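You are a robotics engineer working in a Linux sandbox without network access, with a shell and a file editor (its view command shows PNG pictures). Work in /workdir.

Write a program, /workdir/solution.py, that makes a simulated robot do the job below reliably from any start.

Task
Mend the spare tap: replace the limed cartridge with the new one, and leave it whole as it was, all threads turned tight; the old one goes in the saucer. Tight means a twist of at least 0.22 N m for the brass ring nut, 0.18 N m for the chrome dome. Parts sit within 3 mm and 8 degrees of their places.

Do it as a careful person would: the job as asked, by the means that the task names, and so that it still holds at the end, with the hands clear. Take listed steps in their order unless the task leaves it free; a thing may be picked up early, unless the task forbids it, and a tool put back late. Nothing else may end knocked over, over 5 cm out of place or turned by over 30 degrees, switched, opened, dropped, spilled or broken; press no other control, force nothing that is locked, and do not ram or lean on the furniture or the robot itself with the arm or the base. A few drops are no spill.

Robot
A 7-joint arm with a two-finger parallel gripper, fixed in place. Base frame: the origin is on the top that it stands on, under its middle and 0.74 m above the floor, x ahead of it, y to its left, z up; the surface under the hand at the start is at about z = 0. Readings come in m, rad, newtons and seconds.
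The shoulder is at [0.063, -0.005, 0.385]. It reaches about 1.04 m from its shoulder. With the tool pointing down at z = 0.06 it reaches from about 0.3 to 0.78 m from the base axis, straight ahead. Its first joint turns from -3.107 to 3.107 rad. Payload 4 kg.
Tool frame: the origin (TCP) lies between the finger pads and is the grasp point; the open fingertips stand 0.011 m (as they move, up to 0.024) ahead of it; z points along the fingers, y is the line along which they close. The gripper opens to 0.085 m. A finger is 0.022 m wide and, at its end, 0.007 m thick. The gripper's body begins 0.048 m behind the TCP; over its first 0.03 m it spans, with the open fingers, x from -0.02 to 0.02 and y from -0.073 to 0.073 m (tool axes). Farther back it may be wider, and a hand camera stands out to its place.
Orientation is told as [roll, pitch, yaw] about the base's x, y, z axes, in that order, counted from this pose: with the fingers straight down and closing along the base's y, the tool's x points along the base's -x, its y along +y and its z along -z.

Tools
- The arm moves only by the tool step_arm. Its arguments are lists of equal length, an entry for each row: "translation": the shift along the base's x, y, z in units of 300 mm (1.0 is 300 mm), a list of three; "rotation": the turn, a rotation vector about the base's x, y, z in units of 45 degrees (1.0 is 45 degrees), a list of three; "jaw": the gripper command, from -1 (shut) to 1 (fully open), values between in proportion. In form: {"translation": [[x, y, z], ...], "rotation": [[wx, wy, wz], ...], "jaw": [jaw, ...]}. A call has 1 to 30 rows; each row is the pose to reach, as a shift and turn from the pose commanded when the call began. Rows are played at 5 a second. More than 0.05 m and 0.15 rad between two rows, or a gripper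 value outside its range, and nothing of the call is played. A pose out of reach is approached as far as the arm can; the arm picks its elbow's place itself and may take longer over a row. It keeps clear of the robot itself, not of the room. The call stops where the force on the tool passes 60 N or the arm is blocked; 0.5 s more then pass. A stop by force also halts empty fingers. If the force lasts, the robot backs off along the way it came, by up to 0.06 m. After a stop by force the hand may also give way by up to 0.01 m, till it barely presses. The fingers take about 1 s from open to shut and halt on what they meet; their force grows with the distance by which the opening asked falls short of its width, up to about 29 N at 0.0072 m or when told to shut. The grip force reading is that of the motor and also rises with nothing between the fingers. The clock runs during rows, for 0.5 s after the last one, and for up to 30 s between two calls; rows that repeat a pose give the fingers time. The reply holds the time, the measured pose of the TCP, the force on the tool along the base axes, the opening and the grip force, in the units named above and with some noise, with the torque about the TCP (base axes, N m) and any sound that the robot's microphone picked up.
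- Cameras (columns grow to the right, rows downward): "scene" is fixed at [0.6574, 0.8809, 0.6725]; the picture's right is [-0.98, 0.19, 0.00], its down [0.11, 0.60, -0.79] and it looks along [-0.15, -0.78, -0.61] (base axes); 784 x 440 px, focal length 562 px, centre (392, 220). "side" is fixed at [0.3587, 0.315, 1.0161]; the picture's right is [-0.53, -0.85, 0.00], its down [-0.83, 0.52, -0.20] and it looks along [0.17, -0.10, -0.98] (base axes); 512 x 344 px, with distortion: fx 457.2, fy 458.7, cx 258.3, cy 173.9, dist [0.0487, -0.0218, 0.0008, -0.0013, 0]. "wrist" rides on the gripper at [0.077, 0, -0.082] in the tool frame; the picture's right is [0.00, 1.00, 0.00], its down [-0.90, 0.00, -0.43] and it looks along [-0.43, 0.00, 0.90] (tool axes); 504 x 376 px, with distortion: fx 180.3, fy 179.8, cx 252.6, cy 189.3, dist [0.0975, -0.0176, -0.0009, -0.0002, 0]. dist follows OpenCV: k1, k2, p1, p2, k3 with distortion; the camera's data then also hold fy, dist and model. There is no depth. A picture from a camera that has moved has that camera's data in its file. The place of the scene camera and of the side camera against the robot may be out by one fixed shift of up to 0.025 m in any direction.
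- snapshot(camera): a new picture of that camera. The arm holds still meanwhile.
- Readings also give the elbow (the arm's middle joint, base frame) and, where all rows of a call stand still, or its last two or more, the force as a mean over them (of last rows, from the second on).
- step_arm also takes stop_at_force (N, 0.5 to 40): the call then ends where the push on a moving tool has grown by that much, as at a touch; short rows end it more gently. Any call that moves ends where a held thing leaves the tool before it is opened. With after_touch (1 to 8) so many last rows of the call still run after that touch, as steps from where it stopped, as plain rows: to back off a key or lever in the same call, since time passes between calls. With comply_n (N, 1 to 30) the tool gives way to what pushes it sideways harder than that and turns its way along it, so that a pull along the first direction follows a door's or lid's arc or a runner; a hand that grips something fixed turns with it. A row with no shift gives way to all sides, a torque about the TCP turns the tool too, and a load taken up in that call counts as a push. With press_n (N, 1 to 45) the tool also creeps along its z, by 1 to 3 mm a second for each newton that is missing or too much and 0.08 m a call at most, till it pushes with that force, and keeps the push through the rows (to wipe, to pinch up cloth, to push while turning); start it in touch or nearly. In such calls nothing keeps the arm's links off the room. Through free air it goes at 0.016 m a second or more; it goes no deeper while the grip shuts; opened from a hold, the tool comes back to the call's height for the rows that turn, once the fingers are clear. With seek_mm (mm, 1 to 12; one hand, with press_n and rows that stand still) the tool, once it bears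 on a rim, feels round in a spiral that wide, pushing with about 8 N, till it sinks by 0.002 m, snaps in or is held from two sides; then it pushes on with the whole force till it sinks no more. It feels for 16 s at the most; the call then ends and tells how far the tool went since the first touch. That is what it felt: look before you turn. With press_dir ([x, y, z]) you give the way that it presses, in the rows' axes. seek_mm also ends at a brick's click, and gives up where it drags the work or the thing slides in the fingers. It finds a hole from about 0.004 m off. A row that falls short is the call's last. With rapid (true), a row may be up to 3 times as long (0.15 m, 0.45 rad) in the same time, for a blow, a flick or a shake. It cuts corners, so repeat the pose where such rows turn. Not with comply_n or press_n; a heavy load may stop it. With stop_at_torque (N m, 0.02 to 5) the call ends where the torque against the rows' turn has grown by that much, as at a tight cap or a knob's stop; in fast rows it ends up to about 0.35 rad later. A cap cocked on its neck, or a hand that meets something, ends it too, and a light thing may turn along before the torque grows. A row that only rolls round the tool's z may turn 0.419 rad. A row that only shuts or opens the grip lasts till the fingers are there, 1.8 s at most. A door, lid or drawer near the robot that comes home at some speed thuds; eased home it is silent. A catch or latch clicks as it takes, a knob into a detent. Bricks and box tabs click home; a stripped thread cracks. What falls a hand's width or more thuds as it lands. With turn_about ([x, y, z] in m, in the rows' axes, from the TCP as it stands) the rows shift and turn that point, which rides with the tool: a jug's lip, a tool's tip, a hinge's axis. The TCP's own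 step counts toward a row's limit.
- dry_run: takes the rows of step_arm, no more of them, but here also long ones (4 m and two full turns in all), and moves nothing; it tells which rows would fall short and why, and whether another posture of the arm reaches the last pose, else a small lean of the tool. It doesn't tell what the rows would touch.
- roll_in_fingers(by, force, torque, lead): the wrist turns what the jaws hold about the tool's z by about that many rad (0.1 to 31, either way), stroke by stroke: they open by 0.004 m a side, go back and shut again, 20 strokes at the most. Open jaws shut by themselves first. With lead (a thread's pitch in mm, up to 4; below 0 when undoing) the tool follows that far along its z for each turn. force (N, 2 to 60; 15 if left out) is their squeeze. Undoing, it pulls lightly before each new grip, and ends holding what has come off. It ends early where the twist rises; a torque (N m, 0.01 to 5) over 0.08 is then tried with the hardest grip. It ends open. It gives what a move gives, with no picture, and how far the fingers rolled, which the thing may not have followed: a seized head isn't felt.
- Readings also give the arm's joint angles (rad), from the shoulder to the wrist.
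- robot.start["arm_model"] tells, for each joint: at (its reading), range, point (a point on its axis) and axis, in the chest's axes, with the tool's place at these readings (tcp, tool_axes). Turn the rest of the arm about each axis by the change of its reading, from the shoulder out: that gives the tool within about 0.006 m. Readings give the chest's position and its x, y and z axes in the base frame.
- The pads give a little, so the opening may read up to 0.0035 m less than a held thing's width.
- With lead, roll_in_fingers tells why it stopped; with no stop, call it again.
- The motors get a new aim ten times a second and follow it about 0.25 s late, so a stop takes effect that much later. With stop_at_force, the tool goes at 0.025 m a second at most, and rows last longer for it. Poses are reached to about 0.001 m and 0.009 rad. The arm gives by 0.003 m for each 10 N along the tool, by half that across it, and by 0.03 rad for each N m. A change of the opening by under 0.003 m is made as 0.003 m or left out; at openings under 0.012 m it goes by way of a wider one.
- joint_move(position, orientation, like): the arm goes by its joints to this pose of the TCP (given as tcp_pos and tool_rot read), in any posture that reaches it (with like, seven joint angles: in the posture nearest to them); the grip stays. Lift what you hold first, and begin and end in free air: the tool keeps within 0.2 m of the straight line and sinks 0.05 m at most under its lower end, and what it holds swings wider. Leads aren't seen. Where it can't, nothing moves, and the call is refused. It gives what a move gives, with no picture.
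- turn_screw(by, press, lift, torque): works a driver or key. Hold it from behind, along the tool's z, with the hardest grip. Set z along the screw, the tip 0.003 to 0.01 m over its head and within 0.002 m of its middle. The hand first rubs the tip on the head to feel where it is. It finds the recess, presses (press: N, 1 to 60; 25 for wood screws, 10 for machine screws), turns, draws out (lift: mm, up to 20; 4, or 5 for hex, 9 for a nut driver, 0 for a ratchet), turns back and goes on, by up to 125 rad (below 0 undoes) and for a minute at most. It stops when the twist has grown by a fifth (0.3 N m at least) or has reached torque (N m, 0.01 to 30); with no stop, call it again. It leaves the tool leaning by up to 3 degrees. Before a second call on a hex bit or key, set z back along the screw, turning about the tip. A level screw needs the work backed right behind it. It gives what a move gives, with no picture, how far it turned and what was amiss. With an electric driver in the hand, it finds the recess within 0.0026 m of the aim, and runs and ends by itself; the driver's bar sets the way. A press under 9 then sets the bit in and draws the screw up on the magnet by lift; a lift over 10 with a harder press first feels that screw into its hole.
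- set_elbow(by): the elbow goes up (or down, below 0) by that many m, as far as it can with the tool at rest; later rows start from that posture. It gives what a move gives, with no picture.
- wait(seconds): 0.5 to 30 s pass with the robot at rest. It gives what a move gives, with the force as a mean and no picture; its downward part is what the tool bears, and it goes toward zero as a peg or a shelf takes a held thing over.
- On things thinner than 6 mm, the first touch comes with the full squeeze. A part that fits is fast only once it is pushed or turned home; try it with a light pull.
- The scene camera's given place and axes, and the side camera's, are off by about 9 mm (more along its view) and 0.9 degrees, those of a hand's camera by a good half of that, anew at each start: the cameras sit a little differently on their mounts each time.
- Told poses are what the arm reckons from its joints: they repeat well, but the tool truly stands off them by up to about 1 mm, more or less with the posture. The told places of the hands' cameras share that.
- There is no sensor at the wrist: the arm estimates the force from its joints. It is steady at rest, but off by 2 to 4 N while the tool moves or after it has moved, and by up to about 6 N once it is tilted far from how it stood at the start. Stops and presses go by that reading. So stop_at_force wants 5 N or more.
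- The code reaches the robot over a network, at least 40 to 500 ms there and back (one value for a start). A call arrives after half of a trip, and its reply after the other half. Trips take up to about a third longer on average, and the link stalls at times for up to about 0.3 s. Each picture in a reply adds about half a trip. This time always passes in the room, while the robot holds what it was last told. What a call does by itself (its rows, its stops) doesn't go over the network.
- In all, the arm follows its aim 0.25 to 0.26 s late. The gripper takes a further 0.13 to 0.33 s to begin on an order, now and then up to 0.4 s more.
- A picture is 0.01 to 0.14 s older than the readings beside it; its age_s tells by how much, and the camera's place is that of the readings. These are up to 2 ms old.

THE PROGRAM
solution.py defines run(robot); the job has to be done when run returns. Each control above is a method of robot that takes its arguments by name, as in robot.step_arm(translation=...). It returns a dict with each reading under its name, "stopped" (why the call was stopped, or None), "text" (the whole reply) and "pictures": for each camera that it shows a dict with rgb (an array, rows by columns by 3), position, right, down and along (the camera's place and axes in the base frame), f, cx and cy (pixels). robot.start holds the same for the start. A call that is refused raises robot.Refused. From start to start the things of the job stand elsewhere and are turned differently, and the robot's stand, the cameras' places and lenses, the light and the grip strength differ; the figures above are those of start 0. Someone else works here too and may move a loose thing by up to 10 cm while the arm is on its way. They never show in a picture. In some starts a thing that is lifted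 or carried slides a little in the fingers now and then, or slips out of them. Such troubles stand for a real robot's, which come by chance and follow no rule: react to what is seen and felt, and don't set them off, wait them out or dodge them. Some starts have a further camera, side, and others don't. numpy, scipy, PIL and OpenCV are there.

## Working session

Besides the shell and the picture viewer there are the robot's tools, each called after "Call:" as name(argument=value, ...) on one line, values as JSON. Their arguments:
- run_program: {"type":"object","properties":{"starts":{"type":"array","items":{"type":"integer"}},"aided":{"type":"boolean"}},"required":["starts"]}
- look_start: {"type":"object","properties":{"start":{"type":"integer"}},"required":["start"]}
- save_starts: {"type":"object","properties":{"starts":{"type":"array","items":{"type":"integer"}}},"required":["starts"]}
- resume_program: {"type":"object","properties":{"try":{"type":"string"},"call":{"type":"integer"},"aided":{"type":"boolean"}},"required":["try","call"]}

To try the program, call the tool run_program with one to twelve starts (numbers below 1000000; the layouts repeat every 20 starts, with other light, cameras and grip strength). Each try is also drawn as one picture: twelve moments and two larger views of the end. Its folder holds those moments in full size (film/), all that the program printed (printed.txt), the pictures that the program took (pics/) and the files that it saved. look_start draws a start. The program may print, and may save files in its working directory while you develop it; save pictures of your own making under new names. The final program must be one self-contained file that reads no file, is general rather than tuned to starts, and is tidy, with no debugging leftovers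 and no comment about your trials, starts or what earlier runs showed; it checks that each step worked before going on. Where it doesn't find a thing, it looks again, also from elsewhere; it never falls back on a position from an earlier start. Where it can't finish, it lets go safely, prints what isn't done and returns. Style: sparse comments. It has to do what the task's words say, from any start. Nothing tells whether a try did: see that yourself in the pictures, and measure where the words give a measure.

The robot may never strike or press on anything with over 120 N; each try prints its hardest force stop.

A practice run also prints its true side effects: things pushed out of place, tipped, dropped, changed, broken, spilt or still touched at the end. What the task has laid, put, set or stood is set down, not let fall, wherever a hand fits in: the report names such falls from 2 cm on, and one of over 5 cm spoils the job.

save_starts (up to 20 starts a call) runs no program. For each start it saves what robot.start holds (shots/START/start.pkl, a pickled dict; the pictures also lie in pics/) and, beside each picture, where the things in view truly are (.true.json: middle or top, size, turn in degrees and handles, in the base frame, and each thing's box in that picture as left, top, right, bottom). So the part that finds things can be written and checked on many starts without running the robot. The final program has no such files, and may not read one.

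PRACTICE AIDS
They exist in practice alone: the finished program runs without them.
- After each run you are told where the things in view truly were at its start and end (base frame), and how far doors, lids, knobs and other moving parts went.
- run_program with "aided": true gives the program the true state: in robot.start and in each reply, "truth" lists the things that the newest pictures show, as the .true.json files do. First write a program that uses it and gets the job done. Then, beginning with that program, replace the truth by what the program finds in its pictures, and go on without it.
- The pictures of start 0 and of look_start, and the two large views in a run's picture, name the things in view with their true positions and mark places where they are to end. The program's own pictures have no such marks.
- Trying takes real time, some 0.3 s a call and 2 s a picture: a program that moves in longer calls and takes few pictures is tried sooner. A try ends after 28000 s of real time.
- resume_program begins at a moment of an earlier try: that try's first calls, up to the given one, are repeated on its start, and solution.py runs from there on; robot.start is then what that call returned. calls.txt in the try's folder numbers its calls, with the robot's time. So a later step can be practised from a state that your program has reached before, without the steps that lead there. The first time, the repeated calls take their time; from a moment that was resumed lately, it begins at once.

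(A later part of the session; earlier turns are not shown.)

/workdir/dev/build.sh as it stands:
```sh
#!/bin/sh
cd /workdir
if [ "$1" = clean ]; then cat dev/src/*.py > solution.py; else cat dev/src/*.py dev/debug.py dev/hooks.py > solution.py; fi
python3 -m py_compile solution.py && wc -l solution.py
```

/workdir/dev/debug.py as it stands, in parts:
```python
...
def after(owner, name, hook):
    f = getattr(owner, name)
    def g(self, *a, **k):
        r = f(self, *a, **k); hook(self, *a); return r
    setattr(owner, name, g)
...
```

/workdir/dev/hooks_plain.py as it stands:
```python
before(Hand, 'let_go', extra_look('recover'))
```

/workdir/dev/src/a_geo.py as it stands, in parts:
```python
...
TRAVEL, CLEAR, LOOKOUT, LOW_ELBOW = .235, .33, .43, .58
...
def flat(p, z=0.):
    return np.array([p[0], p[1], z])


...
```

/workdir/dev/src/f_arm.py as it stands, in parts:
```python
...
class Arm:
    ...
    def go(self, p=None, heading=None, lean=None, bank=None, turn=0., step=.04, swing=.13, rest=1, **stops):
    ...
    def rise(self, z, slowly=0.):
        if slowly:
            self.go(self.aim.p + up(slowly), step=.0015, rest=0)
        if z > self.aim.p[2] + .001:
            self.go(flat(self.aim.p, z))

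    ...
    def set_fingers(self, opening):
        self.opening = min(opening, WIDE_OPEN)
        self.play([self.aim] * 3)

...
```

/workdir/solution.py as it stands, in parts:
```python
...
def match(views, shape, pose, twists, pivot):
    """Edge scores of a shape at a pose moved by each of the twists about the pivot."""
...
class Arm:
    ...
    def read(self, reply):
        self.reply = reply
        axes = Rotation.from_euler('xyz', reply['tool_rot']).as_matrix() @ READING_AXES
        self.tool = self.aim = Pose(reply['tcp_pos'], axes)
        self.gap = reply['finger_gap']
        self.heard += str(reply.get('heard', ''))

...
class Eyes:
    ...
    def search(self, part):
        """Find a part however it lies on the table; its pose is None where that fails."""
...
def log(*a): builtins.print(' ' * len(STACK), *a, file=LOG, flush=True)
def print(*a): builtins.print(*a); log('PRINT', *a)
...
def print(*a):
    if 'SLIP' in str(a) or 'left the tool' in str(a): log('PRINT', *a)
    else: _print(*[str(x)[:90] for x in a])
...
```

```bash
cd /workdir && cp dev/final_v11.py solution.py; for s in 105 125 145 102 107 111 114 118; do echo == $s; python3 - <<EOF
import re
L=open('runs/067_start$s/log.txt').read().split('\n')
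last=''
for i,l in enumerate(L):
    s=l.strip()
    if s.startswith('. '): last=s
    if s.startswith('PRINT') and 'not found again' not in s: print(re.match(r'\. (\d+)',last).group(1), s[6:], re.search(r'\[.*?\]',last).group(0))
    if 'hardest' in s: print('HARD',s[-60:]); break
EOF
done
```

```text
== 105
142 take off the dome: SLIP dome [0.331, 0.5737, 0.1367]
262 take off the nut: SLIP nut [-0.1003, 0.5747, 0.128]
346 fit the new cartridge: SLIP new cartridge [0.0306, 0.4534, 0.2194]
445 fit the nut: the move was stopped (left the tool) [-0.1063, 0.5571, 0.1917]
549 fit the dome: the move was stopped (left the tool) [0.3299, 0.5697, 0.2272]
663 fit the dome: the dome was not found [0.1602, 0.4741, 0.2453]
866 fit the dome: the dome was not found [0.4328, 0.4935, 0.3222]
1052 fit the dome: the dome was not found [0.1463, 0.2948, 0.089]
1260 fit the dome: the dome was not found [0.1461, 0.2937, 0.0889]
1267 Not done: fit the dome; fit the lever; see that the old cartridge is still in the saucer [0.1531, 0.3168, 0.3297]
== 125
70 take off the lever: SLIP lever [0.2121, 0.5951, 0.2353]
203 take off the dome: SLIP dome [0.0314, 0.455, 0.2342]
522 Done. [0.1205, 0.61, 0.3301]
== 145
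69 take off the lever: SLIP lever [0.1513, 0.5481, 0.2355]
123 BLOCK lever 0.3 [0.2284, 0.6101, 0.0985]
123 take off the lever: BLOCK lever [0.2284, 0.6101, 0.0985]
130 BLOCK lever 0.3 [-0.0678, 0.6192, 0.0989]
140 BLOCK lever 0.3 [0.2769, 0.5746, 0.0978]
237 BLOCK dome 0.0 [-0.0984, 0.5655, 0.0975]
237 take off the dome: BLOCK dome [-0.0984, 0.5655, 0.0975]
417 fit the nut: SLIP nut [0.0682, 0.4663, 0.2344]
539 BLOCK nut -0.45 [-0.0238, 0.7471, 0.1112]
539 fit the nut: BLOCK nut [-0.0238, 0.7471, 0.1112]
550 BLOCK nut -0.45 [-0.1407, 0.5709, 0.0977]
555 BLOCK nut -0.45 [-0.1418, 0.4616, 0.0981]
632 fit the nut: SLIP nut [-0.1294, 0.503, 0.2354]
776 fit the nut: the fingers did not find the nut [-0.1283, 0.5052, 0.0254]
970 Done. [0.121, 0.6094, 0.3299]
== 102
141 BLOCK dome 0.0 [0.5963, 0.297, 0.0986]
141 take off the dome: BLOCK dome [0.5963, 0.297, 0.0986]
149 BLOCK dome 0.0 [0.3963, -0.0736, 0.1009]
157 BLOCK dome 0.0 [0.4562, 0.2972, 0.0995]
422 fit the lever: SLIP lever [0.5769, 0.0664, 0.2349]
521 fit the lever: SLIP lever [0.5777, 0.3427, 0.1084]
584 BLOCK lever 0.3 [0.4523, 0.2142, 0.0989]
584 fit the lever: BLOCK lever [0.4523, 0.2142, 0.0989]
591 BLOCK lever 0.3 [0.5114, 0.2341, 0.098]
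603 BLOCK lever 0.3 [0.4348, 0.152, 0.098]
641 fit the lever: SLIP lever [0.5286, 0.3112, 0.33]
856 Done. [0.6457, 0.2597, 0.3297]
== 107
224 take off the nut: SLIP nut [0.4281, 0.2502, 0.2344]
322 BLOCK nut 0.8 [0.3585, 0.4466, 0.0972]
322 take off the nut: BLOCK nut [0.3585, 0.4466, 0.0972]
334 BLOCK nut 0.8 [0.2113, 0.3066, 0.0967]
345 BLOCK nut 0.8 [0.2116, 0.3066, 0.0969]
351 BLOCK nut 0.8 [0.6505, 0.2397, 0.0965]
357 BLOCK nut 0.8 [0.3094, 0.2394, 0.0975]
413 take off the nut: SLIP nut [0.4412, 0.3242, 0.3299]
472 take off the nut: SLIP nut [0.3505, 0.2805, 0.2354]
557 put the old cartridge in the saucer: the move was stopped (left the tool) [0.468, 0.2354, 0.2498]
640 put the old cartridge in the saucer: the old cartridge was not found [0.5037, 0.144, 0.089]
733 BLOCK old cartridge 0.55 [0.2909, 0.4043, 0.0978]
733 put the old cartridge in the saucer: BLOCK old cartridge [0.2909, 0.4043, 0.0978]
744 BLOCK old cartridge 0.55 [0.2438, 0.3567, 0.0979]
752 BLOCK old cartridge 0.55 [0.329, 0.4538, 0.098]
1051 Done. [0.613, 0.284, 0.3308]
== 111
69 take off the lever: the move was stopped (left the tool) [0.493, 0.1948, 0.2085]
179 BLOCK dome 0.0 [0.4626, 0.4137, 0.0979]
179 take off the dome: BLOCK dome [0.4626, 0.4137, 0.0979]
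188 BLOCK dome 0.0 [0.4025, 0.4236, 0.0965]
196 BLOCK dome 0.0 [0.3326, 0.394, 0.0969]
454 fit the dome: SLIP dome [0.2722, 0.3633, 0.2346]
536 fit the dome: SLIP dome [0.4925, 0.1936, 0.2356]
658 fit the lever: SLIP lever [0.3412, 0.2618, 0.2355]
722 BLOCK lever 0.0 [0.3727, 0.304, 0.0957]
722 fit the lever: BLOCK lever [0.3727, 0.304, 0.0957]
797 fit the lever: the move was stopped (left the tool) [0.4466, 0.4061, 0.3303]
1004 Done. [0.6207, 0.3116, 0.3301]
== 114
134 take off the dome: the move was stopped (left the tool) [0.5259, 0.2938, 0.193]
255 take off the nut: SLIP nut [0.3256, 0.4135, 0.2353]
312 put the old cartridge in the saucer: SLIP old cartridge [0.5912, 0.4107, 0.2501]
377 BLOCK old cartridge 0.0 [0.2562, 0.3832, 0.0956]
377 put the old cartridge in the saucer: BLOCK old cartridge [0.2562, 0.3832, 0.0956]
443 fit the new cartridge: SLIP new cartridge [0.5016, 0.2637, 0.2351]
856 Not done: fit the new cartridge; fit the nut; fit the dome; fit the lever; see that the old cartridg [0.3667, 0.271, 0.3302]
== 118
75 take off the lever: SLIP lever [0.361, 0.2725, 0.1294]
127 BLOCK lever 0.0 [0.3615, 0.2732, 0.0956]
127 take off the lever: BLOCK lever [0.3615, 0.2732, 0.0956]
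223 take off the dome: SLIP dome [0.4416, 0.211, 0.2354]
387 take off the nut: SLIP nut [0.5359, 0.2901, 0.2347]
445 BLOCK nut -0.45 [0.6681, 0.1614, 0.0978]
445 take off the nut: BLOCK nut [0.6681, 0.1614, 0.0978]
667 Done. [0.6215, 0.2834, 0.3298]
```

```bash
cd /workdir && python3 - <<'EOF'
import numpy as np
def lat(run):
    c=[l.split() for l in open(f'runs/{run}/calls.txt')]
    t=np.array([float(x[1]) for x in c]); d=np.diff(t)
    sn=[d[i] for i in range(len(d)) if c[i+1][-1]=='snapshot']
    return np.median(sn)
for s,f in ((105,0),(125,0),(145,1),(102,0),(107,1),(111,0),(114,1),(118,0)): print(s,'flagged' if f else '-', round(lat(f'067_start{s}'),2))
for r in ('055_start2010','055_start2017','055_start2019','056_start2021','056_start2024','056_start2025'): print(r, round(lat(r),2))
EOF
for s in 125 145; do echo == $s; grep -n -B7 -A6 "PRINT take off the lever: SLIP" runs/067_start$s/log.txt | cut -c1-230; done
```

```text
105 - 0.1
125 - 0.0
145 flagged 0.3
102 - 0.0
107 flagged 0.2
111 - 0.4
114 flagged 0.2
118 - 0.3
055_start2010 0.2
055_start2017 0.2
055_start2019 0.5
056_start2021 0.1
056_start2024 0.2
056_start2025 0.4
== 125
118-   > parking ( lever (G(0.0002 -0.0001 0.0235 h0.00 l0.00 o0.067 b0.00) G(0.0002 -0.0001 0.0635 h0.00 l0.00 o0.067 b0.00)) 0.0017)
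119-   < parking ([0.2115 0.5945 0.    ] 1.3260) cpu 0.5
120-   > touch_down ( [0.2115 0.5945 0.    ] 1.3260 0.0000)
121-    > bring ( [0.2115 0.5945 0.    ] 1.3260 0.0000 0.0700)
122-     TRUTH held chrome lever ([0.196, 0.48, 0.016], 33.0, 0)
123-     . 69 step_arm  t 127.8 [0.2124, 0.595, 0.2351] F [-0.5, 0.6, -0.2] Tz 0.03 gap 0.058 q7 0.017 ez 0.66 el -0.00 heard: thud
124-     . 70 step_arm  t 130.0 [0.2121, 0.5951, 0.2353] F [-0.4, 1.0, -0.6] Tz 0.07 gap 0.0 q7 0.016 ez 0.66 el -0.00 
125: PRINT take off the lever: SLIP lever
126-  pic 19
127- > let_go ()
128-  . 72 step_arm  t 131.6 [0.2121, 0.5951, 0.2352] F [-0.4, 1.0, -0.6] Tz 0.08 gap 0.0161 q7 0.017 ez 0.66 el -0.00 
129-  . 73 step_arm  t 132.8 [0.2119, 0.5949, 0.2385] F [-0.4, -0.4, -0.9] Tz 0.03 gap 0.0161 q7 0.016 ez 0.66 el -0.00 
130-  . 74 step_arm  t 134.1 [0.1993, 0.5431, 0.3308] F [0.7, 0.4, 1.1] Tz -0.05 gap 0.0161 q7 0.01 ez 0.72 el -0.01 
131-  . 75 joint_move  t 134.9 [0.1992, 0.5433, 0.3303] F [0.5, 0.4, 0.5] Tz 0.01 gap 0.0161 q7 0.01 ez 0.72 el -0.01 
== 145
117-   > parking ( lever (G(0.0001 0.0000 0.0243 h0.00 l0.00 o0.067 b0.00) G(0.0001 0.0000 0.0643 h0.00 l0.00 o0.067 b0.00)) -0.0012)
118-   < parking ([0.2115 0.5945 0.    ] 1.3260) cpu 0.5
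119-   > touch_down ( [0.2115 0.5945 0.    ] 1.3260 0.0000)
120-    > bring ( [0.2115 0.5945 0.    ] 1.3260 0.0000 0.0700)
121-     TRUTH held chrome lever ([0.123, 0.541, 0.064], -90.0, 0)
122-     . 68 step_arm  t 144.6 [0.1517, 0.5482, 0.2355] F [-0.7, -0.8, 0.0] Tz -0.01 gap 0.0581 q7 -0.154 ez 0.70 el -0.01 heard: thud
123-     . 69 step_arm  t 147.3 [0.1513, 0.5481, 0.2355] F [-1.1, -1.5, -0.8] Tz -0.01 gap 0.0 q7 -0.157 ez 0.70 el -0.01 
124: PRINT take off the lever: SLIP lever
125-  pic 19
126- > let_go ()
127-  . 71 step_arm  t 149.7 [0.1513, 0.5481, 0.2355] F [-1.2, -1.5, -0.8] Tz 0.03 gap 0.0161 q7 -0.157 ez 0.70 el -0.01 
128-  . 72 step_arm  t 151.1 [0.1514, 0.5478, 0.2379] F [-1.6, -0.1, -0.5] Tz -0.13 gap 0.0161 q7 -0.157 ez 0.70 el -0.01 
129-  . 73 step_arm  t 152.7 [0.1517, 0.5479, 0.3301] F [-2.8, -0.4, 0.3] Tz -0.04 gap 0.0161 q7 -0.157 ez 0.72 el -0.01 
130-  . 74 joint_move  t 154.2 [0.1515, 0.5485, 0.3297] F [-1.8, -1.2, 1.3] Tz 0.02 gap 0.0161 q7 -0.003 ez 0.72 el -0.01 
```

```bash
cd /workdir && cat > dev/hist.py <<'EOF'
import re,sys
for run in sys.argv[1:]:
    print('==',run)
    ev={}; cur=None; n=0; ctx=''
    for l in open(f'runs/{run}/log.txt'):
        s=l.strip()
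        m=re.match(r'\. (\d+) ',s)
        if m: n=int(m.group(1)); z=float(re.search(r't [\d.]+ \[.*?, .*?, (.*?)\]',s).group(1))
        m=re.match(r'> close_on \( (lever|dome|nut|old cartridge|new cartridge) G.* l(-?[\d.]+) o',s)
        if m: cur=m.group(1); ev.setdefault(cur,[]).append(f'| grip{n}(l{m.group(2)})')
        if s.startswith('> park'): ctx='park'
        if s.startswith('> insert'): ctx='TAP'
        if s.startswith('> touch_down') and re.search(r'0\.005 *\]',s): ctx='saucer'
        if s.startswith('> release'): ev[cur].append(f'{ctx}@{z:.3f}')
        if s.startswith('> tip_over'): ev[cur].append('tip')
        if s.startswith('PRINT') and 'SLIP' in s: ev[cur].append(f'EMU@{z:.2f}')
        if s.startswith('PRINT') and 'left the tool' in s: ev[cur].append(f'REAL@{z:.2f}')
    for k,v in ev.items(): print('  ',k,' '.join(v))
EOF
python3 dev/hist.py 067_start145 067_start107 067_start114 067_start105 067_start125 067_start102 067_start111 067_start118
```

```text
== 067_start145
   lever | grip59(l0.00) EMU@0.24 | grip110(l0.30) park@0.034 | grip938(l0.00) TAP@0.175
   dome | grip178(l0.00) park@0.028 | grip891(l0.00) TAP@0.146
   nut | grip260(l0.00) park@0.026 | grip407(l0.00) EMU@0.23 | grip477(l0.80) park@0.025 | grip520(l-0.45) park@0.034 | grip581(l-0.45) park@0.043 | grip619(l0.30) EMU@0.24 | grip690(l-0.45) park@0.023 | grip730(l0.30) park@0.028 | grip769(l0.00) | grip846(l0.00) TAP@0.149
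   old cartridge | grip353(l0.55) saucer@0.081
   new cartridge | grip380(l0.00) TAP@0.180
== 067_start107
   lever | grip60(l0.00) park@0.024 | grip1020(l0.00) TAP@0.180
   dome | grip82(l0.00) park@0.028 | grip940(l0.30) park@0.028 | grip977(l0.00) TAP@0.146
   nut | grip149(l0.00) EMU@0.23 | grip264(l-0.45) park@0.043 | grip302(l0.80) | grip399(l-0.45) EMU@0.33 | grip430(l0.00) | grip462(l0.00) EMU@0.24 | grip511(l0.00) park@0.026 | grip846(l0.00) TAP@0.148
   old cartridge | grip544(l0.55) REAL@0.25 | grip659(l0.00) park@0.052 | grip687(l-0.45) park@0.037 | grip725(l0.55) park@0.035 | grip784(l0.55) saucer@0.081
   new cartridge | grip818(l0.00) TAP@0.180
== 067_start114
   lever | grip60(l0.00) park@0.025
   dome | grip82(l0.00) REAL@0.19 | grip153(l0.00) park@0.032
   nut | grip184(l0.00) EMU@0.24
   old cartridge | grip301(l0.55) EMU@0.25 | grip365(l0.00) park@0.027 | grip408(l0.55) saucer@0.081
   new cartridge | grip433(l0.00) EMU@0.24
== 067_start105
   lever | grip59(l0.00) park@0.024
   dome | grip82(l0.00) EMU@0.14 | grip541(l0.00) REAL@0.23 | grip681(l0.00) | grip884(l0.00) | grip1071(l0.00)
   nut | grip186(l0.00) EMU@0.13 | grip437(l0.00) REAL@0.19 | grip496(l0.00) TAP@0.149
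   old cartridge | grip306(l0.55) saucer@0.081
   new cartridge | grip333(l0.00) EMU@0.22 | grip365(l0.00) park@0.051 | grip405(l0.00) TAP@0.183
== 067_start125
   lever | grip59(l0.00) EMU@0.24 | grip108(l0.00) park@0.025 | grip491(l0.00) TAP@0.176
   dome | grip145(l0.00) EMU@0.23 | grip221(l0.00) park@0.031 | grip443(l0.00) TAP@0.146
   nut | grip256(l0.00) park@0.026 | grip399(l0.00) TAP@0.148
   old cartridge | grip343(l0.55) saucer@0.081
   new cartridge | grip371(l0.00) TAP@0.180
== 067_start102
   lever | grip61(l0.00) park@0.024 | grip411(l0.00) EMU@0.23 | grip472(l0.30) park@0.028 | grip501(l-0.45) EMU@0.11 | grip571(l0.30) park@0.045 | grip631(l-0.45) EMU@0.33 | grip691(l0.80) park@0.026 | grip732(l-0.45) park@0.038 | grip766(l0.00) tip | grip804(l0.00) TAP@0.178
   dome | grip85(l0.00) park@0.028 | grip365(l0.00) TAP@0.146
   nut | grip183(l0.00) park@0.027 | grip322(l0.00) TAP@0.148
   old cartridge | grip272(l0.55) saucer@0.081
   new cartridge | grip299(l0.00) TAP@0.179
== 067_start111
   lever | grip60(l0.00) REAL@0.21 | grip88(l0.00) park@0.063 | grip645(l0.00) EMU@0.24 | grip710(l0.00) park@0.026 | grip751(l0.00) park@0.027 | grip779(l-0.45) REAL@0.33 | grip849(l-0.45) park@0.029 | grip890(l-0.45) park@0.040 | grip930(l0.00) tip | grip967(l0.00) TAP@0.175
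   dome | grip121(l0.00) park@0.028 | grip446(l0.00) EMU@0.23 | grip471(l0.00) | grip527(l0.00) EMU@0.24 | grip554(l0.00) park@0.043 | grip596(l0.00) TAP@0.146
   nut | grip222(l0.00) park@0.027 | grip401(l0.00) TAP@0.149
   old cartridge | grip347(l0.30) saucer@0.087
   new cartridge | grip373(l0.00) TAP@0.179
== 067_start118
   lever | grip61(l0.00) EMU@0.13 | grip115(l0.00) park@0.025 | grip633(l0.00) TAP@0.176
   dome | grip164(l0.00) EMU@0.24 | grip240(l0.00) | grip272(l-0.45) park@0.029 | grip588(l0.00) TAP@0.146
   nut | grip313(l0.00) EMU@0.23 | grip426(l-0.45) park@0.028 | grip538(l0.00) TAP@0.149
   old cartridge | grip483(l0.30) saucer@0.082
   new cartridge | grip512(l0.00) TAP@0.180
```

```bash
cd /workdir && cat > dev/falls.py <<'EOF'
import re,sys,numpy as np
TN = {'lever': 'chrome lever', 'dome': 'chrome dome', 'nut': 'brass ring nut', 'old cartridge': 'limed cartridge', 'new cartridge': 'new cartridge'}
for run in sys.argv[1:]:
    print('==',run)
    L=[l.strip() for l in open(f'runs/{run}/log.txt')]
    cur=None
    for i,s in enumerate(L):
        m=re.match(r'> close_on \( (lever|dome|nut|old cartridge|new cartridge) G',s)
        if m: cur=m.group(1)
        if s.startswith('PRINT') and ('SLIP' in s or 'left the tool' in s):
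            calls=[x for x in L[:i] if x.startswith('. ')][-3:]
            nxt=next(j for j in range(i,len(L)) if L[j].startswith('> close_on') or j==len(L)-1)
            tr=[x for x in L[:nxt] if x.startswith('TRUTH') and TN[cur] in x][-1]
            ps=[re.search(r't ([\d.]+) (\[.*?\]).*gap ([\d.]+)',c).groups() for c in calls]
            k=1 if 'SLIP' in s else 2
            print('  ',cur,'EMU' if 'SLIP' in s else 'REAL','from',ps[k-1][1],'to',ps[k][1],'dt %.1f'%(float(ps[k][0])-float(ps[k-1][0])),'gap',ps[k][2],'thud' if 'thud' in calls[k] else '-','rest',tr[tr.index('('):])
EOF
python3 dev/falls.py 067_start145 067_start107 067_start114 067_start105 067_start125 067_start102 067_start111 067_start118
```

```text
== 067_start145
   lever EMU from [0.0313, 0.455, 0.2357] to [0.1517, 0.5482, 0.2355] dt 2.1 gap 0.0581 thud rest ([0.123, 0.541, 0.064], -90.0, 0)
   nut EMU from [0.3617, 0.5637, 0.2347] to [0.0677, 0.466, 0.2348] dt 2.4 gap 0.0641 thud rest ([0.22, 0.435, 0.01], -71.0, 180)
   nut EMU from [-0.0817, 0.6868, 0.2359] to [-0.1295, 0.5026, 0.2355] dt 3.4 gap 0.0636 thud rest ([-0.097, 0.529, 0.024], -27.0, 90)
== 067_start107
   nut EMU from [0.4702, 0.2402, 0.2353] to [0.428, 0.2503, 0.2345] dt 2.0 gap 0.0632 thud rest ([0.247, 0.3, 0.01], 176.0, 180)
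   nut EMU from [0.3142, 0.2334, 0.3299] to [0.4417, 0.324, 0.3304] dt 2.8 gap 0.0648 thud rest ([0.411, 0.344, 0.01], 55.0, 0)
   nut EMU from [0.4105, 0.3441, 0.2352] to [0.3509, 0.2799, 0.2358] dt 1.9 gap 0.064 thud rest ([0.379, 0.312, 0.01], 50.0, 0)
   old cartridge REAL from [0.4679, 0.2356, 0.2353] to [0.468, 0.2354, 0.2498] dt 1.4 gap 0.0 - rest ([0.483, 0.249, 0.153], -83.0, 69)
== 067_start114
   dome REAL from [0.526, 0.294, 0.1615] to [0.5259, 0.2938, 0.193] dt 4.1 gap 0.0417 - rest ([0.525, 0.294, 0.14], 25.0, 0)
   nut EMU from [0.525, 0.2938, 0.2355] to [0.3256, 0.4136, 0.2356] dt 4.9 gap 0.0641 thud rest ([0.375, 0.401, 0.01], -175.0, 0)
   old cartridge EMU from [0.5222, 0.2928, 0.2499] to [0.5913, 0.4108, 0.2502] dt 1.8 gap 0.0249 thud rest ([0.601, 0.425, 0.033], -148.0, 0)
   new cartridge EMU from [0.4071, 0.1433, 0.2352] to [0.5021, 0.2647, 0.2347] dt 1.5 gap 0.0249 thud rest ([0.418, 0.246, 0.017], -146.0, 90)
== 067_start105
   dome EMU from [0.3311, 0.5732, 0.2351] to [0.3312, 0.5734, 0.1358] dt 1.6 gap 0.0692 thud rest ([0.331, 0.57, 0.019], -115.0, 0)
   nut EMU from [-0.1003, 0.5749, 0.2342] to [-0.1007, 0.5752, 0.1286] dt 1.5 gap 0.064 thud rest ([-0.106, 0.556, 0.01], -145.0, 0)
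   new cartridge EMU from [0.0312, 0.4538, 0.2349] to [0.0306, 0.4534, 0.2194] dt 1.6 gap 0.0247 - rest ([0.029, 0.465, 0.159], -113.0, 29)
   nut REAL from [-0.1065, 0.5565, 0.0323] to [-0.1063, 0.5571, 0.1917] dt 1.4 gap 0.0268 - rest ([-0.077, 0.577, 0.01], -133.0, 0)
   dome REAL from [0.3302, 0.5698, 0.0362] to [0.3299, 0.5697, 0.2272] dt 1.7 gap 0.02 - rest ([0.387, 0.424, 0.03], -160.0, 90)
== 067_start125
   lever EMU from [0.0314, 0.4547, 0.235] to [0.2124, 0.595, 0.2351] dt 2.4 gap 0.058 thud rest ([0.196, 0.48, 0.016], 33.0, 0)
   dome EMU from [0.0316, 0.4549, 0.1919] to [0.0315, 0.4551, 0.2345] dt 1.4 gap 0.0691 - rest ([0.032, 0.454, 0.14], 66.0, 0)
== 067_start102
   lever EMU from [0.4563, 0.1761, 0.2355] to [0.577, 0.0669, 0.2348] dt 1.8 gap 0.058 thud rest ([0.662, 0.255, 0.012], 70.0, 176)
   lever EMU from [0.5772, 0.3424, 0.2347] to [0.5777, 0.3427, 0.1085] dt 1.7 gap 0.058 - rest ([0.622, 0.422, 0.012], -130.0, 176)
   lever EMU from [0.3966, 0.12, 0.3299] to [0.5286, 0.3114, 0.33] dt 2.2 gap 0.0589 thud rest ([0.452, 0.53, 0.012], -128.0, 176)
== 067_start111
   lever REAL from [0.4931, 0.1948, 0.1906] to [0.493, 0.1948, 0.2085] dt 2.6 gap 0.0311 - rest ([0.525, 0.24, 0.143], -126.0, 45)
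   dome EMU from [0.2724, 0.3631, 0.0357] to [0.2724, 0.3628, 0.2348] dt 2.2 gap 0.07 thud rest ([0.273, 0.361, 0.019], -54.0, 0)
   dome EMU from [0.2721, 0.3594, 0.2352] to [0.4926, 0.1936, 0.2355] dt 2.7 gap 0.0693 - rest ([0.501, 0.185, 0.152], -95.0, 32)
   lever EMU from [0.3411, 0.262, 0.0326] to [0.3411, 0.262, 0.2359] dt 2.2 gap 0.0581 thud rest ([0.28, 0.214, 0.012], 47.0, 176)
   lever REAL from [0.3176, 0.3087, 0.3299] to [0.4466, 0.4061, 0.3303] dt 4.3 gap 0.0308 thud rest ([0.466, 0.556, 0.012], -76.0, 176)
== 067_start118
   lever EMU from [0.3607, 0.273, 0.2341] to [0.3609, 0.2719, 0.1292] dt 2.2 gap 0.058 thud rest ([0.28, 0.137, 0.016], 9.0, 0)
   dome EMU from [0.442, 0.1328, 0.2357] to [0.4419, 0.211, 0.2355] dt 2.8 gap 0.0704 thud rest ([0.441, 0.2, 0.067], 0.0, 0)
   nut EMU from [0.4411, 0.1329, 0.2352] to [0.5361, 0.2902, 0.234] dt 4.3 gap 0.0648 thud rest ([0.527, 0.267, 0.01], -138.0, 0)
```

```bash
cd /workdir && cat > solution.py <<'EOF'
def run(robot):
    robot.wait(seconds=3)
    o = robot.snapshot(camera='scene')
    print([(t['name'], t.get('centre')) for t in o.get('truth') or [] if 'lever' in t['name']])
EOF
```

```text
(no output)
```

Call:
resume_program(try="067_start125", call=76, aided=true)

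```text
start 125: the program ran to its end; ended at 141 s after 2 calls; force stops 0; side effects: none; picture: runs/068_start125/film.png
truly, at the start (base frame, m): spare tap body middle [0.05, 0.497, 0.067], turned -113.0 degrees; new cartridge middle [0.131, 0.251, 0.033], turned -73.0 degrees; chrome dome middle [0.032, 0.454, 0.137], turned -113.0 degrees; chrome lever middle [0.046, 0.488, 0.173], turned -113.0 degrees; scrap top [0.139, 0.793, 0.005], turned -55.0 degrees
truly, at the end (base frame, m): spare tap body middle [0.05, 0.497, 0.067], turned -113.0 degrees; new cartridge middle [0.131, 0.251, 0.033], turned -73.0 degrees; brass ring nut middle [0.032, 0.454, 0.134], turned -113.0 degrees; chrome dome middle [0.032, 0.454, 0.137], turned -113.0 degrees; chrome lever middle [0.182, 0.477, 0.016], turned 75.0 degrees; limed cartridge middle [0.031, 0.453, 0.139], turned -113.0 degrees; scrap top [0.139, 0.793, 0.005], turned -55.0 degrees; spare tap leaflet middle [0.334, 0.27, 0.133], turned -93.0 degrees
[('chrome lever', [0.182, 0.477, 0.016])]
```

Call:
resume_program(try="067_start145", call=76, aided=true)

```text
start 145: the program ran to its end; ended at 162 s after 2 calls; force stops 0; side effects: none; picture: runs/069_start145/film.png
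truly, at the start (base frame, m): spare tap body middle [0.05, 0.497, 0.067], turned -113.0 degrees; new cartridge middle [0.131, 0.251, 0.033], turned -73.0 degrees; chrome dome middle [0.032, 0.454, 0.137], turned -113.0 degrees; chrome lever middle [0.046, 0.488, 0.173], turned -113.0 degrees; scrap top [0.139, 0.793, 0.005], turned -55.0 degrees; spare tap leaflet middle [0.334, 0.27, 0.133], turned -93.0 degrees
truly, at the end (base frame, m): spare tap body middle [0.05, 0.497, 0.067], turned -113.0 degrees; new cartridge middle [0.131, 0.251, 0.033], turned -73.0 degrees; brass ring nut middle [0.032, 0.454, 0.134], turned -113.0 degrees; chrome dome middle [0.032, 0.454, 0.137], turned -113.0 degrees; chrome lever middle [0.123, 0.547, 0.064], turned -103.0 degrees; limed cartridge middle [0.031, 0.453, 0.139], turned -113.0 degrees; scrap top [0.139, 0.793, 0.005], turned -55.0 degrees; spare tap leaflet middle [0.334, 0.27, 0.133], turned -93.0 degrees
[('chrome lever', [0.123, 0.547, 0.064])]
```

Call:
resume_program(try="067_start145", call=165, aided=true)

```text
start 145: the program ran to its end; ended at 422 s after 2 calls; force stops 0; side effects: none; picture: runs/070_start145/film.png
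truly, at the start (base frame, m): spare tap body middle [0.05, 0.497, 0.067], turned -113.0 degrees; new cartridge middle [0.131, 0.251, 0.033], turned -73.0 degrees; chrome dome middle [0.032, 0.454, 0.137], turned -113.0 degrees; chrome lever middle [0.046, 0.488, 0.173], turned -113.0 degrees; scrap top [0.139, 0.793, 0.005], turned -55.0 degrees; spare tap leaflet middle [0.334, 0.27, 0.133], turned -93.0 degrees
truly, at the end (base frame, m): spare tap body middle [0.05, 0.497, 0.067], turned -113.0 degrees; new cartridge middle [0.131, 0.251, 0.033], turned -73.0 degrees; brass ring nut middle [0.032, 0.454, 0.134], turned -113.0 degrees; chrome dome middle [0.032, 0.454, 0.137], turned -113.0 degrees; chrome lever middle [0.249, 0.586, 0.016], turned -137.0 degrees; limed cartridge middle [0.031, 0.453, 0.139], turned -113.0 degrees; scrap top [0.139, 0.793, 0.005], turned -55.0 degrees; saucer middle [0.139, 0.793, 0.011], turned -55.0 degrees; spare tap leaflet middle [0.334, 0.27, 0.133], turned -93.0 degrees
[('chrome lever', [0.249, 0.586, 0.016])]
```

```bash
cd /workdir && awk '/^ *\. 139 /,/^ *\. 166 /' runs/067_start145/log.txt | cut -c1-200
```

```text
     . 139 step_arm  t 357.2 [0.2759, 0.5754, 0.2348] F [-1.9, -1.2, -2.5] Tz -0.11 gap 0.042 q7 -1.218 ez 0.66 el 0.12 
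     > see_foot ()
     < see_foot 0.2062 cpu 0.0
     TRUTH held chrome lever ([0.316, 0.56, 0.086], 157.0, 0)
     . 140 step_arm  t 359.0 [0.2769, 0.5746, 0.0978] F [-2.3, 0.9, -2.1] Tz 0.13 gap 0.042 q7 -1.253 ez 0.59 el 0.13 
    < bring 0.0285 cpu 0.0
    PRINT BLOCK lever 0.3
  TRUTH held chrome lever ([0.315, 0.56, 0.089], 157.0, 0)
  . 141 step_arm  t 360.5 [0.2764, 0.5748, 0.1012] F [-1.5, -1.4, -1.6] Tz 0.1 gap 0.042 q7 -1.253 ez 0.60 el 0.13 
  TRUTH held chrome lever ([0.315, 0.56, 0.223], 157.0, 0)
  . 142 step_arm  t 362.4 [0.276, 0.5749, 0.2346] F [-0.2, 0.6, -2.2] Tz -0.05 gap 0.042 q7 -1.227 ez 0.66 el 0.12 
  TRUTH held chrome lever ([0.292, 0.51, 0.307], 156.0, 17)
  . 143 step_arm  t 363.9 [0.258, 0.5247, 0.3304] F [-2.7, 0.6, 0.3] Tz -0.01 gap 0.042 q7 -1.028 ez 0.71 el 0.05 
  TRUTH held chrome lever ([0.284, 0.551, 0.307], -135.0, 17)
  . 144 joint_move  t 368.0 [0.2585, 0.5251, 0.3299] F [-1.9, 0.1, -0.2] Tz 0.03 gap 0.042 q7 0.047 ez 0.72 el 0.01 
  > park ( -0.3000)
   > parking ( lever (G(0.0001 0.0003 0.0347 h0.00 l0.00 o0.067 b0.00) G(0.0001 0.0003 0.0747 h0.00 l0.00 o0.067 b0.00)) -0.4024)
   < parking ([0.2215 0.5544 0.    ] 1.2923) cpu 0.5
   > touch_down ( [0.2215 0.5544 0.    ] 1.2923 0.0000)
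    > bring ( [0.2215 0.5544 0.    ] 1.2923 0.0000 0.0700)
     TRUTH held chrome lever ([0.244, 0.582, 0.307], -131.0, 17)
     . 145 step_arm  t 370.0 [0.2208, 0.5541, 0.3299] F [-2.9, -0.5, 0.0] Tz -0.01 gap 0.042 q7 0.03 ez 0.71 el 0.00 
     TRUTH held chrome lever ([0.244, 0.582, 0.212], -131.0, 17)
     . 146 step_arm {'stop_at_force': 8.0} t 374.8 [0.2207, 0.5542, 0.2347] F [-0.5, -1.4, 0.6] Tz 0.2 gap 0.042 q7 0.026 ez 0.68 el 0.00 
     > see_foot ()
     < see_foot 0.1999 cpu 0.0
     TRUTH held chrome lever ([0.244, 0.582, 0.082], -131.0, 17)
     . 147 step_arm  t 376.6 [0.2209, 0.5539, 0.1047] F [-1.3, -0.4, -0.8] Tz 0.24 gap 0.042 q7 0.045 ez 0.63 el 0.01 
     . 148 step_arm  t 377.8 [0.2207, 0.5552, 0.1047] F [-2.6, -1.9, -0.3] Tz 0.17 gap 0.042 q7 0.044 ez 0.63 el 0.01 
     . 149 step_arm  t 379.1 [0.2215, 0.5545, 0.1045] F [-3.5, 0.5, -1.2] Tz 0.22 gap 0.042 q7 0.045 ez 0.63 el 0.01 
    < bring 0.0347 cpu 0.0
    TRUTH held chrome lever ([0.245, 0.582, 0.012], -131.0, 17)
    . 150 step_arm {'stop_at_force': 6.0} t 383.1 [0.2214, 0.5546, 0.0347] F [-0.7, 0.2, 0.3] Tz 0.15 gap 0.042 q7 0.044 ez 0.58 el 0.00 stopped in row 3: the force on the tool changed by as much as w
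    TRUTH held chrome lever ([0.245, 0.582, 0.014], -130.0, 13)
    . 151 step_arm {'stop_at_force': 6.0} t 384.4 [0.2216, 0.5545, 0.034] F [-0.4, 1.3, -1.3] Tz 0.14 gap 0.042 q7 0.044 ez 0.58 el 0.00 stopped in row 1: the force on the tool changed by as much as w
    > see_foot ()
    < see_foot -0.0008 cpu 0.0
   < touch_down True cpu 0.0
   > release ()
    TRUTH  chrome lever ([0.242, 0.579, 0.016], -126.0, 0)
    . 152 step_arm  t 386.3 [0.2216, 0.5543, 0.0345] F [-0.7, 0.7, 0.7] Tz 0.11 gap 0.0672 q7 0.044 ez 0.58 el 0.00 
    . 153 step_arm  t 387.7 [0.2214, 0.5541, 0.0376] F [-3.1, -0.2, 1.0] Tz -0.03 gap 0.0672 q7 0.044 ez 0.58 el 0.00 
    . 154 step_arm  t 389.6 [0.2217, 0.5544, 0.0777] F [-0.8, -2.0, -3.0] Tz -0.12 gap 0.0672 q7 0.038 ez 0.61 el 0.00 
  . 155 step_arm  t 390.9 [0.2216, 0.5544, 0.0775] F [-0.9, -2.2, -3.0] Tz -0.1 gap 0.0672 q7 0.038 ez 0.61 el 0.00 
  . 156 step_arm  t 392.3 [0.222, 0.5546, 0.0809] F [-2.2, -0.8, 1.2] Tz -0.16 gap 0.0672 q7 0.038 ez 0.61 el 0.00 
  . 157 step_arm  t 394.3 [0.2216, 0.5546, 0.2359] F [-2.8, -0.6, -0.2] Tz 0.05 gap 0.0672 q7 0.026 ez 0.68 el -0.00 
  . 158 step_arm  t 395.8 [0.217, 0.5382, 0.3313] F [-2.3, -0.3, 1.0] Tz -0.03 gap 0.0672 q7 0.017 ez 0.72 el -0.00 
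  . 159 joint_move  t 396.9 [0.2169, 0.5381, 0.3299] F [-1.6, -0.4, -0.3] Tz 0.0 gap 0.0672 q7 0.019 ez 0.72 el -0.00 
 > take_off ( lever)
  > fetch ( lever)
   > search ( lever)
    > examine ( [0.2222 0.5553 0.    ])
     . 160 step_arm  t 400.5 [0.1233, 0.4904, 0.2348] F [-0.8, 1.3, 0.0] Tz 0.1 gap 0.0672 q7 -1.484 ez 0.72 el 0.06 
     . 161 step_arm {'stop_at_force': 8.0} t 407.4 [0.1233, 0.4899, 0.089] F [-1.7, -0.4, 0.7] Tz 0.14 gap 0.0672 q7 -1.4 ez 0.65 el 0.05 
     pic 31
     . 163 step_arm  t 409.6 [0.1237, 0.4904, 0.235] F [-1.0, -1.0, -1.5] Tz 0.0 gap 0.0672 q7 -1.491 ez 0.72 el 0.05 
     . 164 step_arm  t 413.4 [0.1819, 0.5608, 0.2355] F [-2.7, 1.1, 1.5] Tz 0.09 gap 0.0672 q7 0.124 ez 0.69 el -0.02 
     . 165 step_arm  t 416.9 [0.2367, 0.6258, 0.2352] F [-1.3, -1.4, 1.1] Tz 0.13 gap 0.0672 q7 1.735 ez 0.61 el -0.06 
     . 166 step_arm {'stop_at_force': 8.0} t 423.8 [0.2367, 0.6256, 0.0885] F [-1.7, -1.4, 1.6] Tz 0.23 gap 0.0672 q7 1.688 ez 0.55 el -0.07 
```

```bash
cd /workdir && cat > solution.py <<'EOF'
import numpy as np
def run(robot):
    p = np.array(robot.start['tcp_pos']); print(p, robot.start['finger_gap'])
    d = (np.array([.21, .6, .235]) - p) / .3
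    robot.step_arm(translation=[(d * k / 8).tolist() for k in range(1, 9)], rotation=[[0, 0, 0]] * 8, jaw=[-1] * 8)
    robot.step_arm(translation=[[0, 0, -.04 * k / .3] for k in range(1, 4)], rotation=[[0, 0, 0]] * 3, jaw=[-1] * 3)
    robot.step_arm(translation=[[0, 0, 0]] * 3, rotation=[[0, 0, 0]] * 3, jaw=[1] * 3)
    robot.wait(seconds=3)
    o = robot.snapshot(camera='scene')
    print([(t['name'], t.get('centre')) for t in o.get('truth') or [] if 'lever' in t['name']])
EOF
```

```text
(no output)
```

Call:
resume_program(try="067_start145", call=67, aided=true)

```text
start 145: the program ran to its end; ended at 152 s after 5 calls; force stops 0; side effects: none; picture: runs/071_start145/film.png
truly, at the start (base frame, m): spare tap body middle [0.05, 0.497, 0.067], turned -113.0 degrees; new cartridge middle [0.131, 0.251, 0.033], turned -73.0 degrees; chrome dome middle [0.032, 0.454, 0.137], turned -113.0 degrees; chrome lever middle [0.046, 0.488, 0.173], turned -113.0 degrees; scrap top [0.139, 0.793, 0.005], turned -55.0 degrees; spare tap leaflet middle [0.334, 0.27, 0.133], turned -93.0 degrees
truly, at the end (base frame, m): spare tap body middle [0.05, 0.497, 0.067], turned -113.0 degrees; new cartridge middle [0.131, 0.251, 0.033], turned -73.0 degrees; chrome dome middle [0.032, 0.454, 0.137], turned -113.0 degrees; chrome lever middle [0.207, 0.609, 0.016], turned -111.0 degrees; limed cartridge middle [0.031, 0.453, 0.139], turned -113.0 degrees; scrap top [0.139, 0.793, 0.005], turned -55.0 degrees; saucer middle [0.139, 0.793, 0.011], turned -55.0 degrees; spare tap leaflet middle [0.334, 0.27, 0.133], turned -93.0 degrees
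[0.0314 0.4545 0.2354] 0.042
[('chrome lever', [0.207, 0.609, 0.016])]
```

```bash
cd /workdir && cat > dev/hooks.py <<'EOF'
def drop_and_end(hand, *a):
    arm = hand.arm
    arm.go(flat(arm.aim.p, .15)); arm.set_fingers(.08); arm.robot.wait(seconds=3); arm.rise(TRAVEL)
    raise RuntimeError('end')
after(Hand, 'bring', drop_and_end)
EOF
dev/build.sh
```

```text
1763 solution.py
```

Call:
run_program(starts=[145,125,114,118], aided=true)

```text
start 145: the program ran to its end; ended at 160 s after 78 calls; force stops 0; side effects: none; picture: runs/072_start145/film.png
truly, at the start (base frame, m): spare tap body middle [0.05, 0.497, 0.067], turned -113.0 degrees; new cartridge middle [0.131, 0.251, 0.033], turned -73.0 degrees; chrome dome middle [0.032, 0.454, 0.137], turned -113.0 degrees; chrome lever middle [0.046, 0.488, 0.173], turned -113.0 degrees; scrap top [0.139, 0.793, 0.005], turned -55.0 degrees; spare tap leaflet middle [0.334, 0.27, 0.133], turned -93.0 degrees
truly, at the end (base frame, m): spare tap body middle [0.05, 0.497, 0.067], turned -113.0 degrees; new cartridge middle [0.131, 0.251, 0.033], turned -73.0 degrees; chrome dome middle [0.032, 0.454, 0.137], turned -113.0 degrees; chrome lever middle [0.236, 0.618, 0.016], turned -106.0 degrees; limed cartridge middle [0.031, 0.453, 0.139], turned -113.0 degrees; scrap top [0.139, 0.793, 0.005], turned -55.0 degrees; saucer middle [0.139, 0.793, 0.011], turned -55.0 degrees; spare tap leaflet middle [0.334, 0.27, 0.133], turned -93.0 degrees
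1740, in g
    r = f(self, *a, **k); hook(self, *a); return r
                          ~~~~^^^^^^^^^^
  File "solution.py", line 1762, in drop_and_end
    raise RuntimeError('end')
RuntimeError: end

t 159.8 calls 76 pics 19

start 125: the program ran to its end; ended at 136 s after 76 calls; force stops 0; side effects: none; picture: runs/072_start125/film.png
truly, at the start (base frame, m): spare tap body middle [0.05, 0.497, 0.067], turned -113.0 degrees; new cartridge middle [0.131, 0.251, 0.033], turned -73.0 degrees; chrome dome middle [0.032, 0.454, 0.137], turned -113.0 degrees; chrome lever middle [0.046, 0.488, 0.173], turned -113.0 degrees; scrap top [0.139, 0.793, 0.005], turned -55.0 degrees
truly, at the end (base frame, m): spare tap body middle [0.05, 0.497, 0.067], turned -113.0 degrees; new cartridge middle [0.131, 0.251, 0.033], turned -73.0 degrees; chrome dome middle [0.032, 0.454, 0.137], turned -113.0 degrees; chrome lever middle [0.191, 0.425, 0.012], turned 88.0 degrees; limed cartridge middle [0.031, 0.453, 0.139], turned -113.0 degrees; scrap top [0.139, 0.793, 0.005], turned -55.0 degrees; saucer middle [0.139, 0.793, 0.011], turned -55.0 degrees; spare tap leaflet middle [0.334, 0.27, 0.133], turned -93.0 degrees
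1740, in g
    r = f(self, *a, **k); hook(self, *a); return r
                          ~~~~^^^^^^^^^^
  File "solution.py", line 1762, in drop_and_end
    raise RuntimeError('end')
RuntimeError: end

t 135.9 calls 74 pics 19

start 114: the program ran to its end; ended at 147 s after 78 calls; force stops 0; side effects: none; picture: runs/072_start114/film.png
truly, at the start (base frame, m): spare tap body middle [0.566, 0.317, 0.067], turned -151.0 degrees; new cartridge middle [0.406, 0.143, 0.033], turned -154.0 degrees; chrome dome middle [0.525, 0.294, 0.137], turned -151.0 degrees; chrome lever middle [0.557, 0.311, 0.173], turned -151.0 degrees; scrap top [0.737, 0.523, 0.005], turned -160.0 degrees; spare tap leaflet middle [0.658, 0.031, 0.133], turned -141.0 degrees
truly, at the end (base frame, m): spare tap body middle [0.566, 0.317, 0.067], turned -151.0 degrees; new cartridge middle [0.406, 0.143, 0.033], turned -154.0 degrees; brass ring nut middle [0.525, 0.294, 0.134], turned -151.0 degrees; chrome dome middle [0.525, 0.294, 0.137], turned -151.0 degrees; chrome lever middle [0.353, 0.325, 0.012], turned 54.0 degrees; limed cartridge middle [0.524, 0.293, 0.139], turned -151.0 degrees; scrap top [0.737, 0.523, 0.005], turned -160.0 degrees; saucer middle [0.737, 0.523, 0.011], turned -160.0 degrees
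1740, in g
    r = f(self, *a, **k); hook(self, *a); return r
                          ~~~~^^^^^^^^^^
  File "solution.py", line 1762, in drop_and_end
    raise RuntimeError('end')
RuntimeError: end

t 147.0 calls 78 pics 19

start 118: the program ran to its end; ended at 165 s after 77 calls; force stops 0; side effects: none; picture: runs/072_start118/film.png
truly, at the start (base frame, m): spare tap body middle [0.479, 0.162, 0.067], turned -143.0 degrees; new cartridge middle [0.376, -0.02, 0.033], turned -127.0 degrees; chrome dome middle [0.441, 0.134, 0.137], turned -143.0 degrees; chrome lever middle [0.47, 0.155, 0.173], turned -143.0 degrees; scrap top [0.722, 0.337, 0.005], turned -161.0 degrees
truly, at the end (base frame, m): spare tap body middle [0.479, 0.162, 0.067], turned -143.0 degrees; new cartridge middle [0.376, -0.02, 0.033], turned -127.0 degrees; brass ring nut middle [0.441, 0.134, 0.134], turned -143.0 degrees; chrome dome middle [0.441, 0.134, 0.137], turned -143.0 degrees; chrome lever middle [0.265, 0.183, 0.012], turned 43.0 degrees; limed cartridge middle [0.44, 0.133, 0.139], turned -143.0 degrees; scrap top [0.722, 0.337, 0.005], turned -161.0 degrees; saucer middle [0.722, 0.337, 0.011], turned -161.0 degrees
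1740, in g
    r = f(self, *a, **k); hook(self, *a); return r
                          ~~~~^^^^^^^^^^
  File "solution.py", line 1762, in drop_and_end
    raise RuntimeError('end')
RuntimeError: end

t 164.7 calls 77 pics 19
```

```bash
cd /workdir && cp dev/final_v11.py solution.py; cp dev/hooks_plain.py dev/hooks.py; awk '/^ *\. 415 /,/^ *\. 480 /' runs/067_start114/log.txt | grep -v "^ *\. " | cut -c1-170 | head -70; grep -n -A22 "def board_sides" dev/src/*.py; cat dev/pics.py
```

```text
    TRUTH held limed cartridge ([0.366, 0.525, 0.192], 140.0, 0)
  > find_saucer ( 0.5500)
   TRUTH held limed cartridge ([0.366, 0.524, 0.207], 140.0, 0)
   TRUTH held limed cartridge ([0.593, 0.414, 0.207], 128.0, 0)
   pic 65
   fit (1.1023 P(0.7352 0.5225 0.0000 y0.0 t0))
  < find_saucer  cpu 0.1
  > touch_down ( [0.7352 0.5225 0.005 ] 0.6608 0.5500)
   > bring ( [0.7352 0.5225 0.005 ] 0.6608 0.5500 0.0700)
    TRUTH held limed cartridge ([0.735, 0.524, 0.192], 128.0, 0)
    > see_foot ()
    < see_foot 0.1584 cpu 0.0
    TRUTH held limed cartridge ([0.735, 0.524, 0.107], 128.0, 0)
   < bring 0.0811 cpu 0.0
   TRUTH held limed cartridge ([0.736, 0.525, 0.038], 128.0, 0)
   > see_foot ()
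   < see_foot 0.0048 cpu 0.0
  < touch_down True cpu 0.0
  > release ()
  > saucer_is_filled ()
   > find_saucer ()
    pic 66
    fit (0.9881 P(0.7349 0.5230 0.0000 y0.0 t0))
   < find_saucer  cpu 0.1
  < saucer_is_filled True cpu 0.1
 > put_on ( new cartridge)
  > find_tap ()
   > fit_board ( P(0.5427 0.3038 0.0000 y29.4 t0) 0.0100)
    pic 67
   < fit_board (P(0.5427 0.3036 0.0000 y29.2 t0) [0.2596 0.3888 0.3605 0.444 ]) cpu 0.1
  < find_tap P(0.5253 0.2937 0.0000 y29.2 t0) cpu 0.1
  > take ( new cartridge)
   > fetch ( new cartridge)
    > inspect ( new cartridge)
     pic 68
     fit (1.1814 P(0.4067 0.1432 0.0000 y26.6 t0))
     < find_key P(0.4067 0.1432 0.0000 y27.0 t0) cpu 0.0
     fit (1.1824 P(0.4067 0.1432 0.0000 y26.2 t0))
    < inspect True cpu 0.2
   > grasp ( new cartridge G(0.4067 0.1432 0.0740 h0.46 l0.00 o0.034 b0.00))
    > close_on ( new cartridge G(0.4067 0.1432 0.0740 h0.46 l0.00 o0.034 b0.00) 0.0380)
   > lift ()
    TRUTH held new cartridge ([0.406, 0.143, 0.042], -154.0, 0)
    TRUTH held new cartridge ([0.406, 0.143, 0.195], -154.0, 0)
  > insert ( new cartridge)
   > bring ( [0.5253 0.2937 0.106 ] 0.5093 0.0000 0.0400)
    TRUTH held new cartridge ([0.418, 0.246, 0.017], -146.0, 90)
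 PRINT fit the new cartridge: SLIP new cartridge
  pic 69
 > let_go ()
 > put_on ( new cartridge)
  > take_off ( new cartridge)
   > fetch ( new cartridge)
    > search_tap ( new cartridge)
     > find_tap ()
      > fit_board ( P(0.5427 0.3036 0.0000 y29.2 t0) 0.0100)
       pic 70
      < fit_board (P(0.5429 0.3035 0.0000 y29.2 t0) [0.2254 0.3958 0.1224 0.4475]) cpu 0.1
      pic 71
      pic 72
      pic 73
      > fit_board ( P(0.5477 0.3036 0.0000 y29.2 t0) 0.0340)
       pic 74
      < fit_board (P(0.5429 0.3035 0.0000 y29.2 t0) [0.2621 0.4003 0.1122 0.4406]) cpu 0.8
      > fit_board ( P(0.5429 0.3035 0.0000 y29.2 t0))
       pic 75
      < fit_board (P(0.5429 0.3038 0.0000 y29.2 t0) [0.1718 0.3959 0.1153 0.4472]) cpu 0.1
      > fit_board ( P(0.4127 0.2886 0.0000 y29.2 t0) 0.0340)
       pic 76
      < fit_board (P(0.4071 0.3034 0.0000 y46.0 t0) [-0.0089  0.0898  0.0347  0.0787]) cpu 0.8
dev/src/d_find.py:95:def board_sides(view, board):
dev/src/d_find.py-96-    """For each side of the board, how much lighter and warmer it is just outside than just inside."""
dev/src/d_find.py-97-    sides = []
dev/src/d_find.py-98-    for k, (out, half) in enumerate([(BOARD_END, BOARD_SIDE), (BOARD_SIDE, BOARD_END)] * 2):
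dev/src/d_find.py-99-        normal, along = way(board.yaw + k * PI / 2), way(board.yaw + (k + 1) * PI / 2)
dev/src/d_find.py-100-        points = board.p + up(BOARD_TOP) + out * normal + np.outer(np.linspace(-half, half, 30), along)
dev/src/d_find.py-101-        outside, inside = view.sample(view.log, view.pixel([points + .004 * normal, points - .004 * normal]), np.nan)
dev/src/d_find.py-102-        step = np.nan_to_num(outside - inside)
dev/src/d_find.py-103-        sides.append(np.mean(step[:, :2].mean(1).clip(-.3, .3) + warmth(step).clip(-.2, .2)))
dev/src/d_find.py-104-    return np.array(sides)
dev/src/d_find.py-105-
dev/src/d_find.py-106-
exec(open('/workdir/dev/lib.py').read())
d='/workdir/runs/%s_start%s'%tuple(sys.argv[1:3]); M=meta(d)
ims=[]
for k in sys.argv[3:]:
    m=M[int(k)-1]; im=cv2.imdecode(m['png'],1)[:,:,::-1].copy(); cv2.putText(im,k+' '+m['tag'][-30:],(3,14),0,.45,(0,255,255)); ims.append(im)
tile(ims,3)
```

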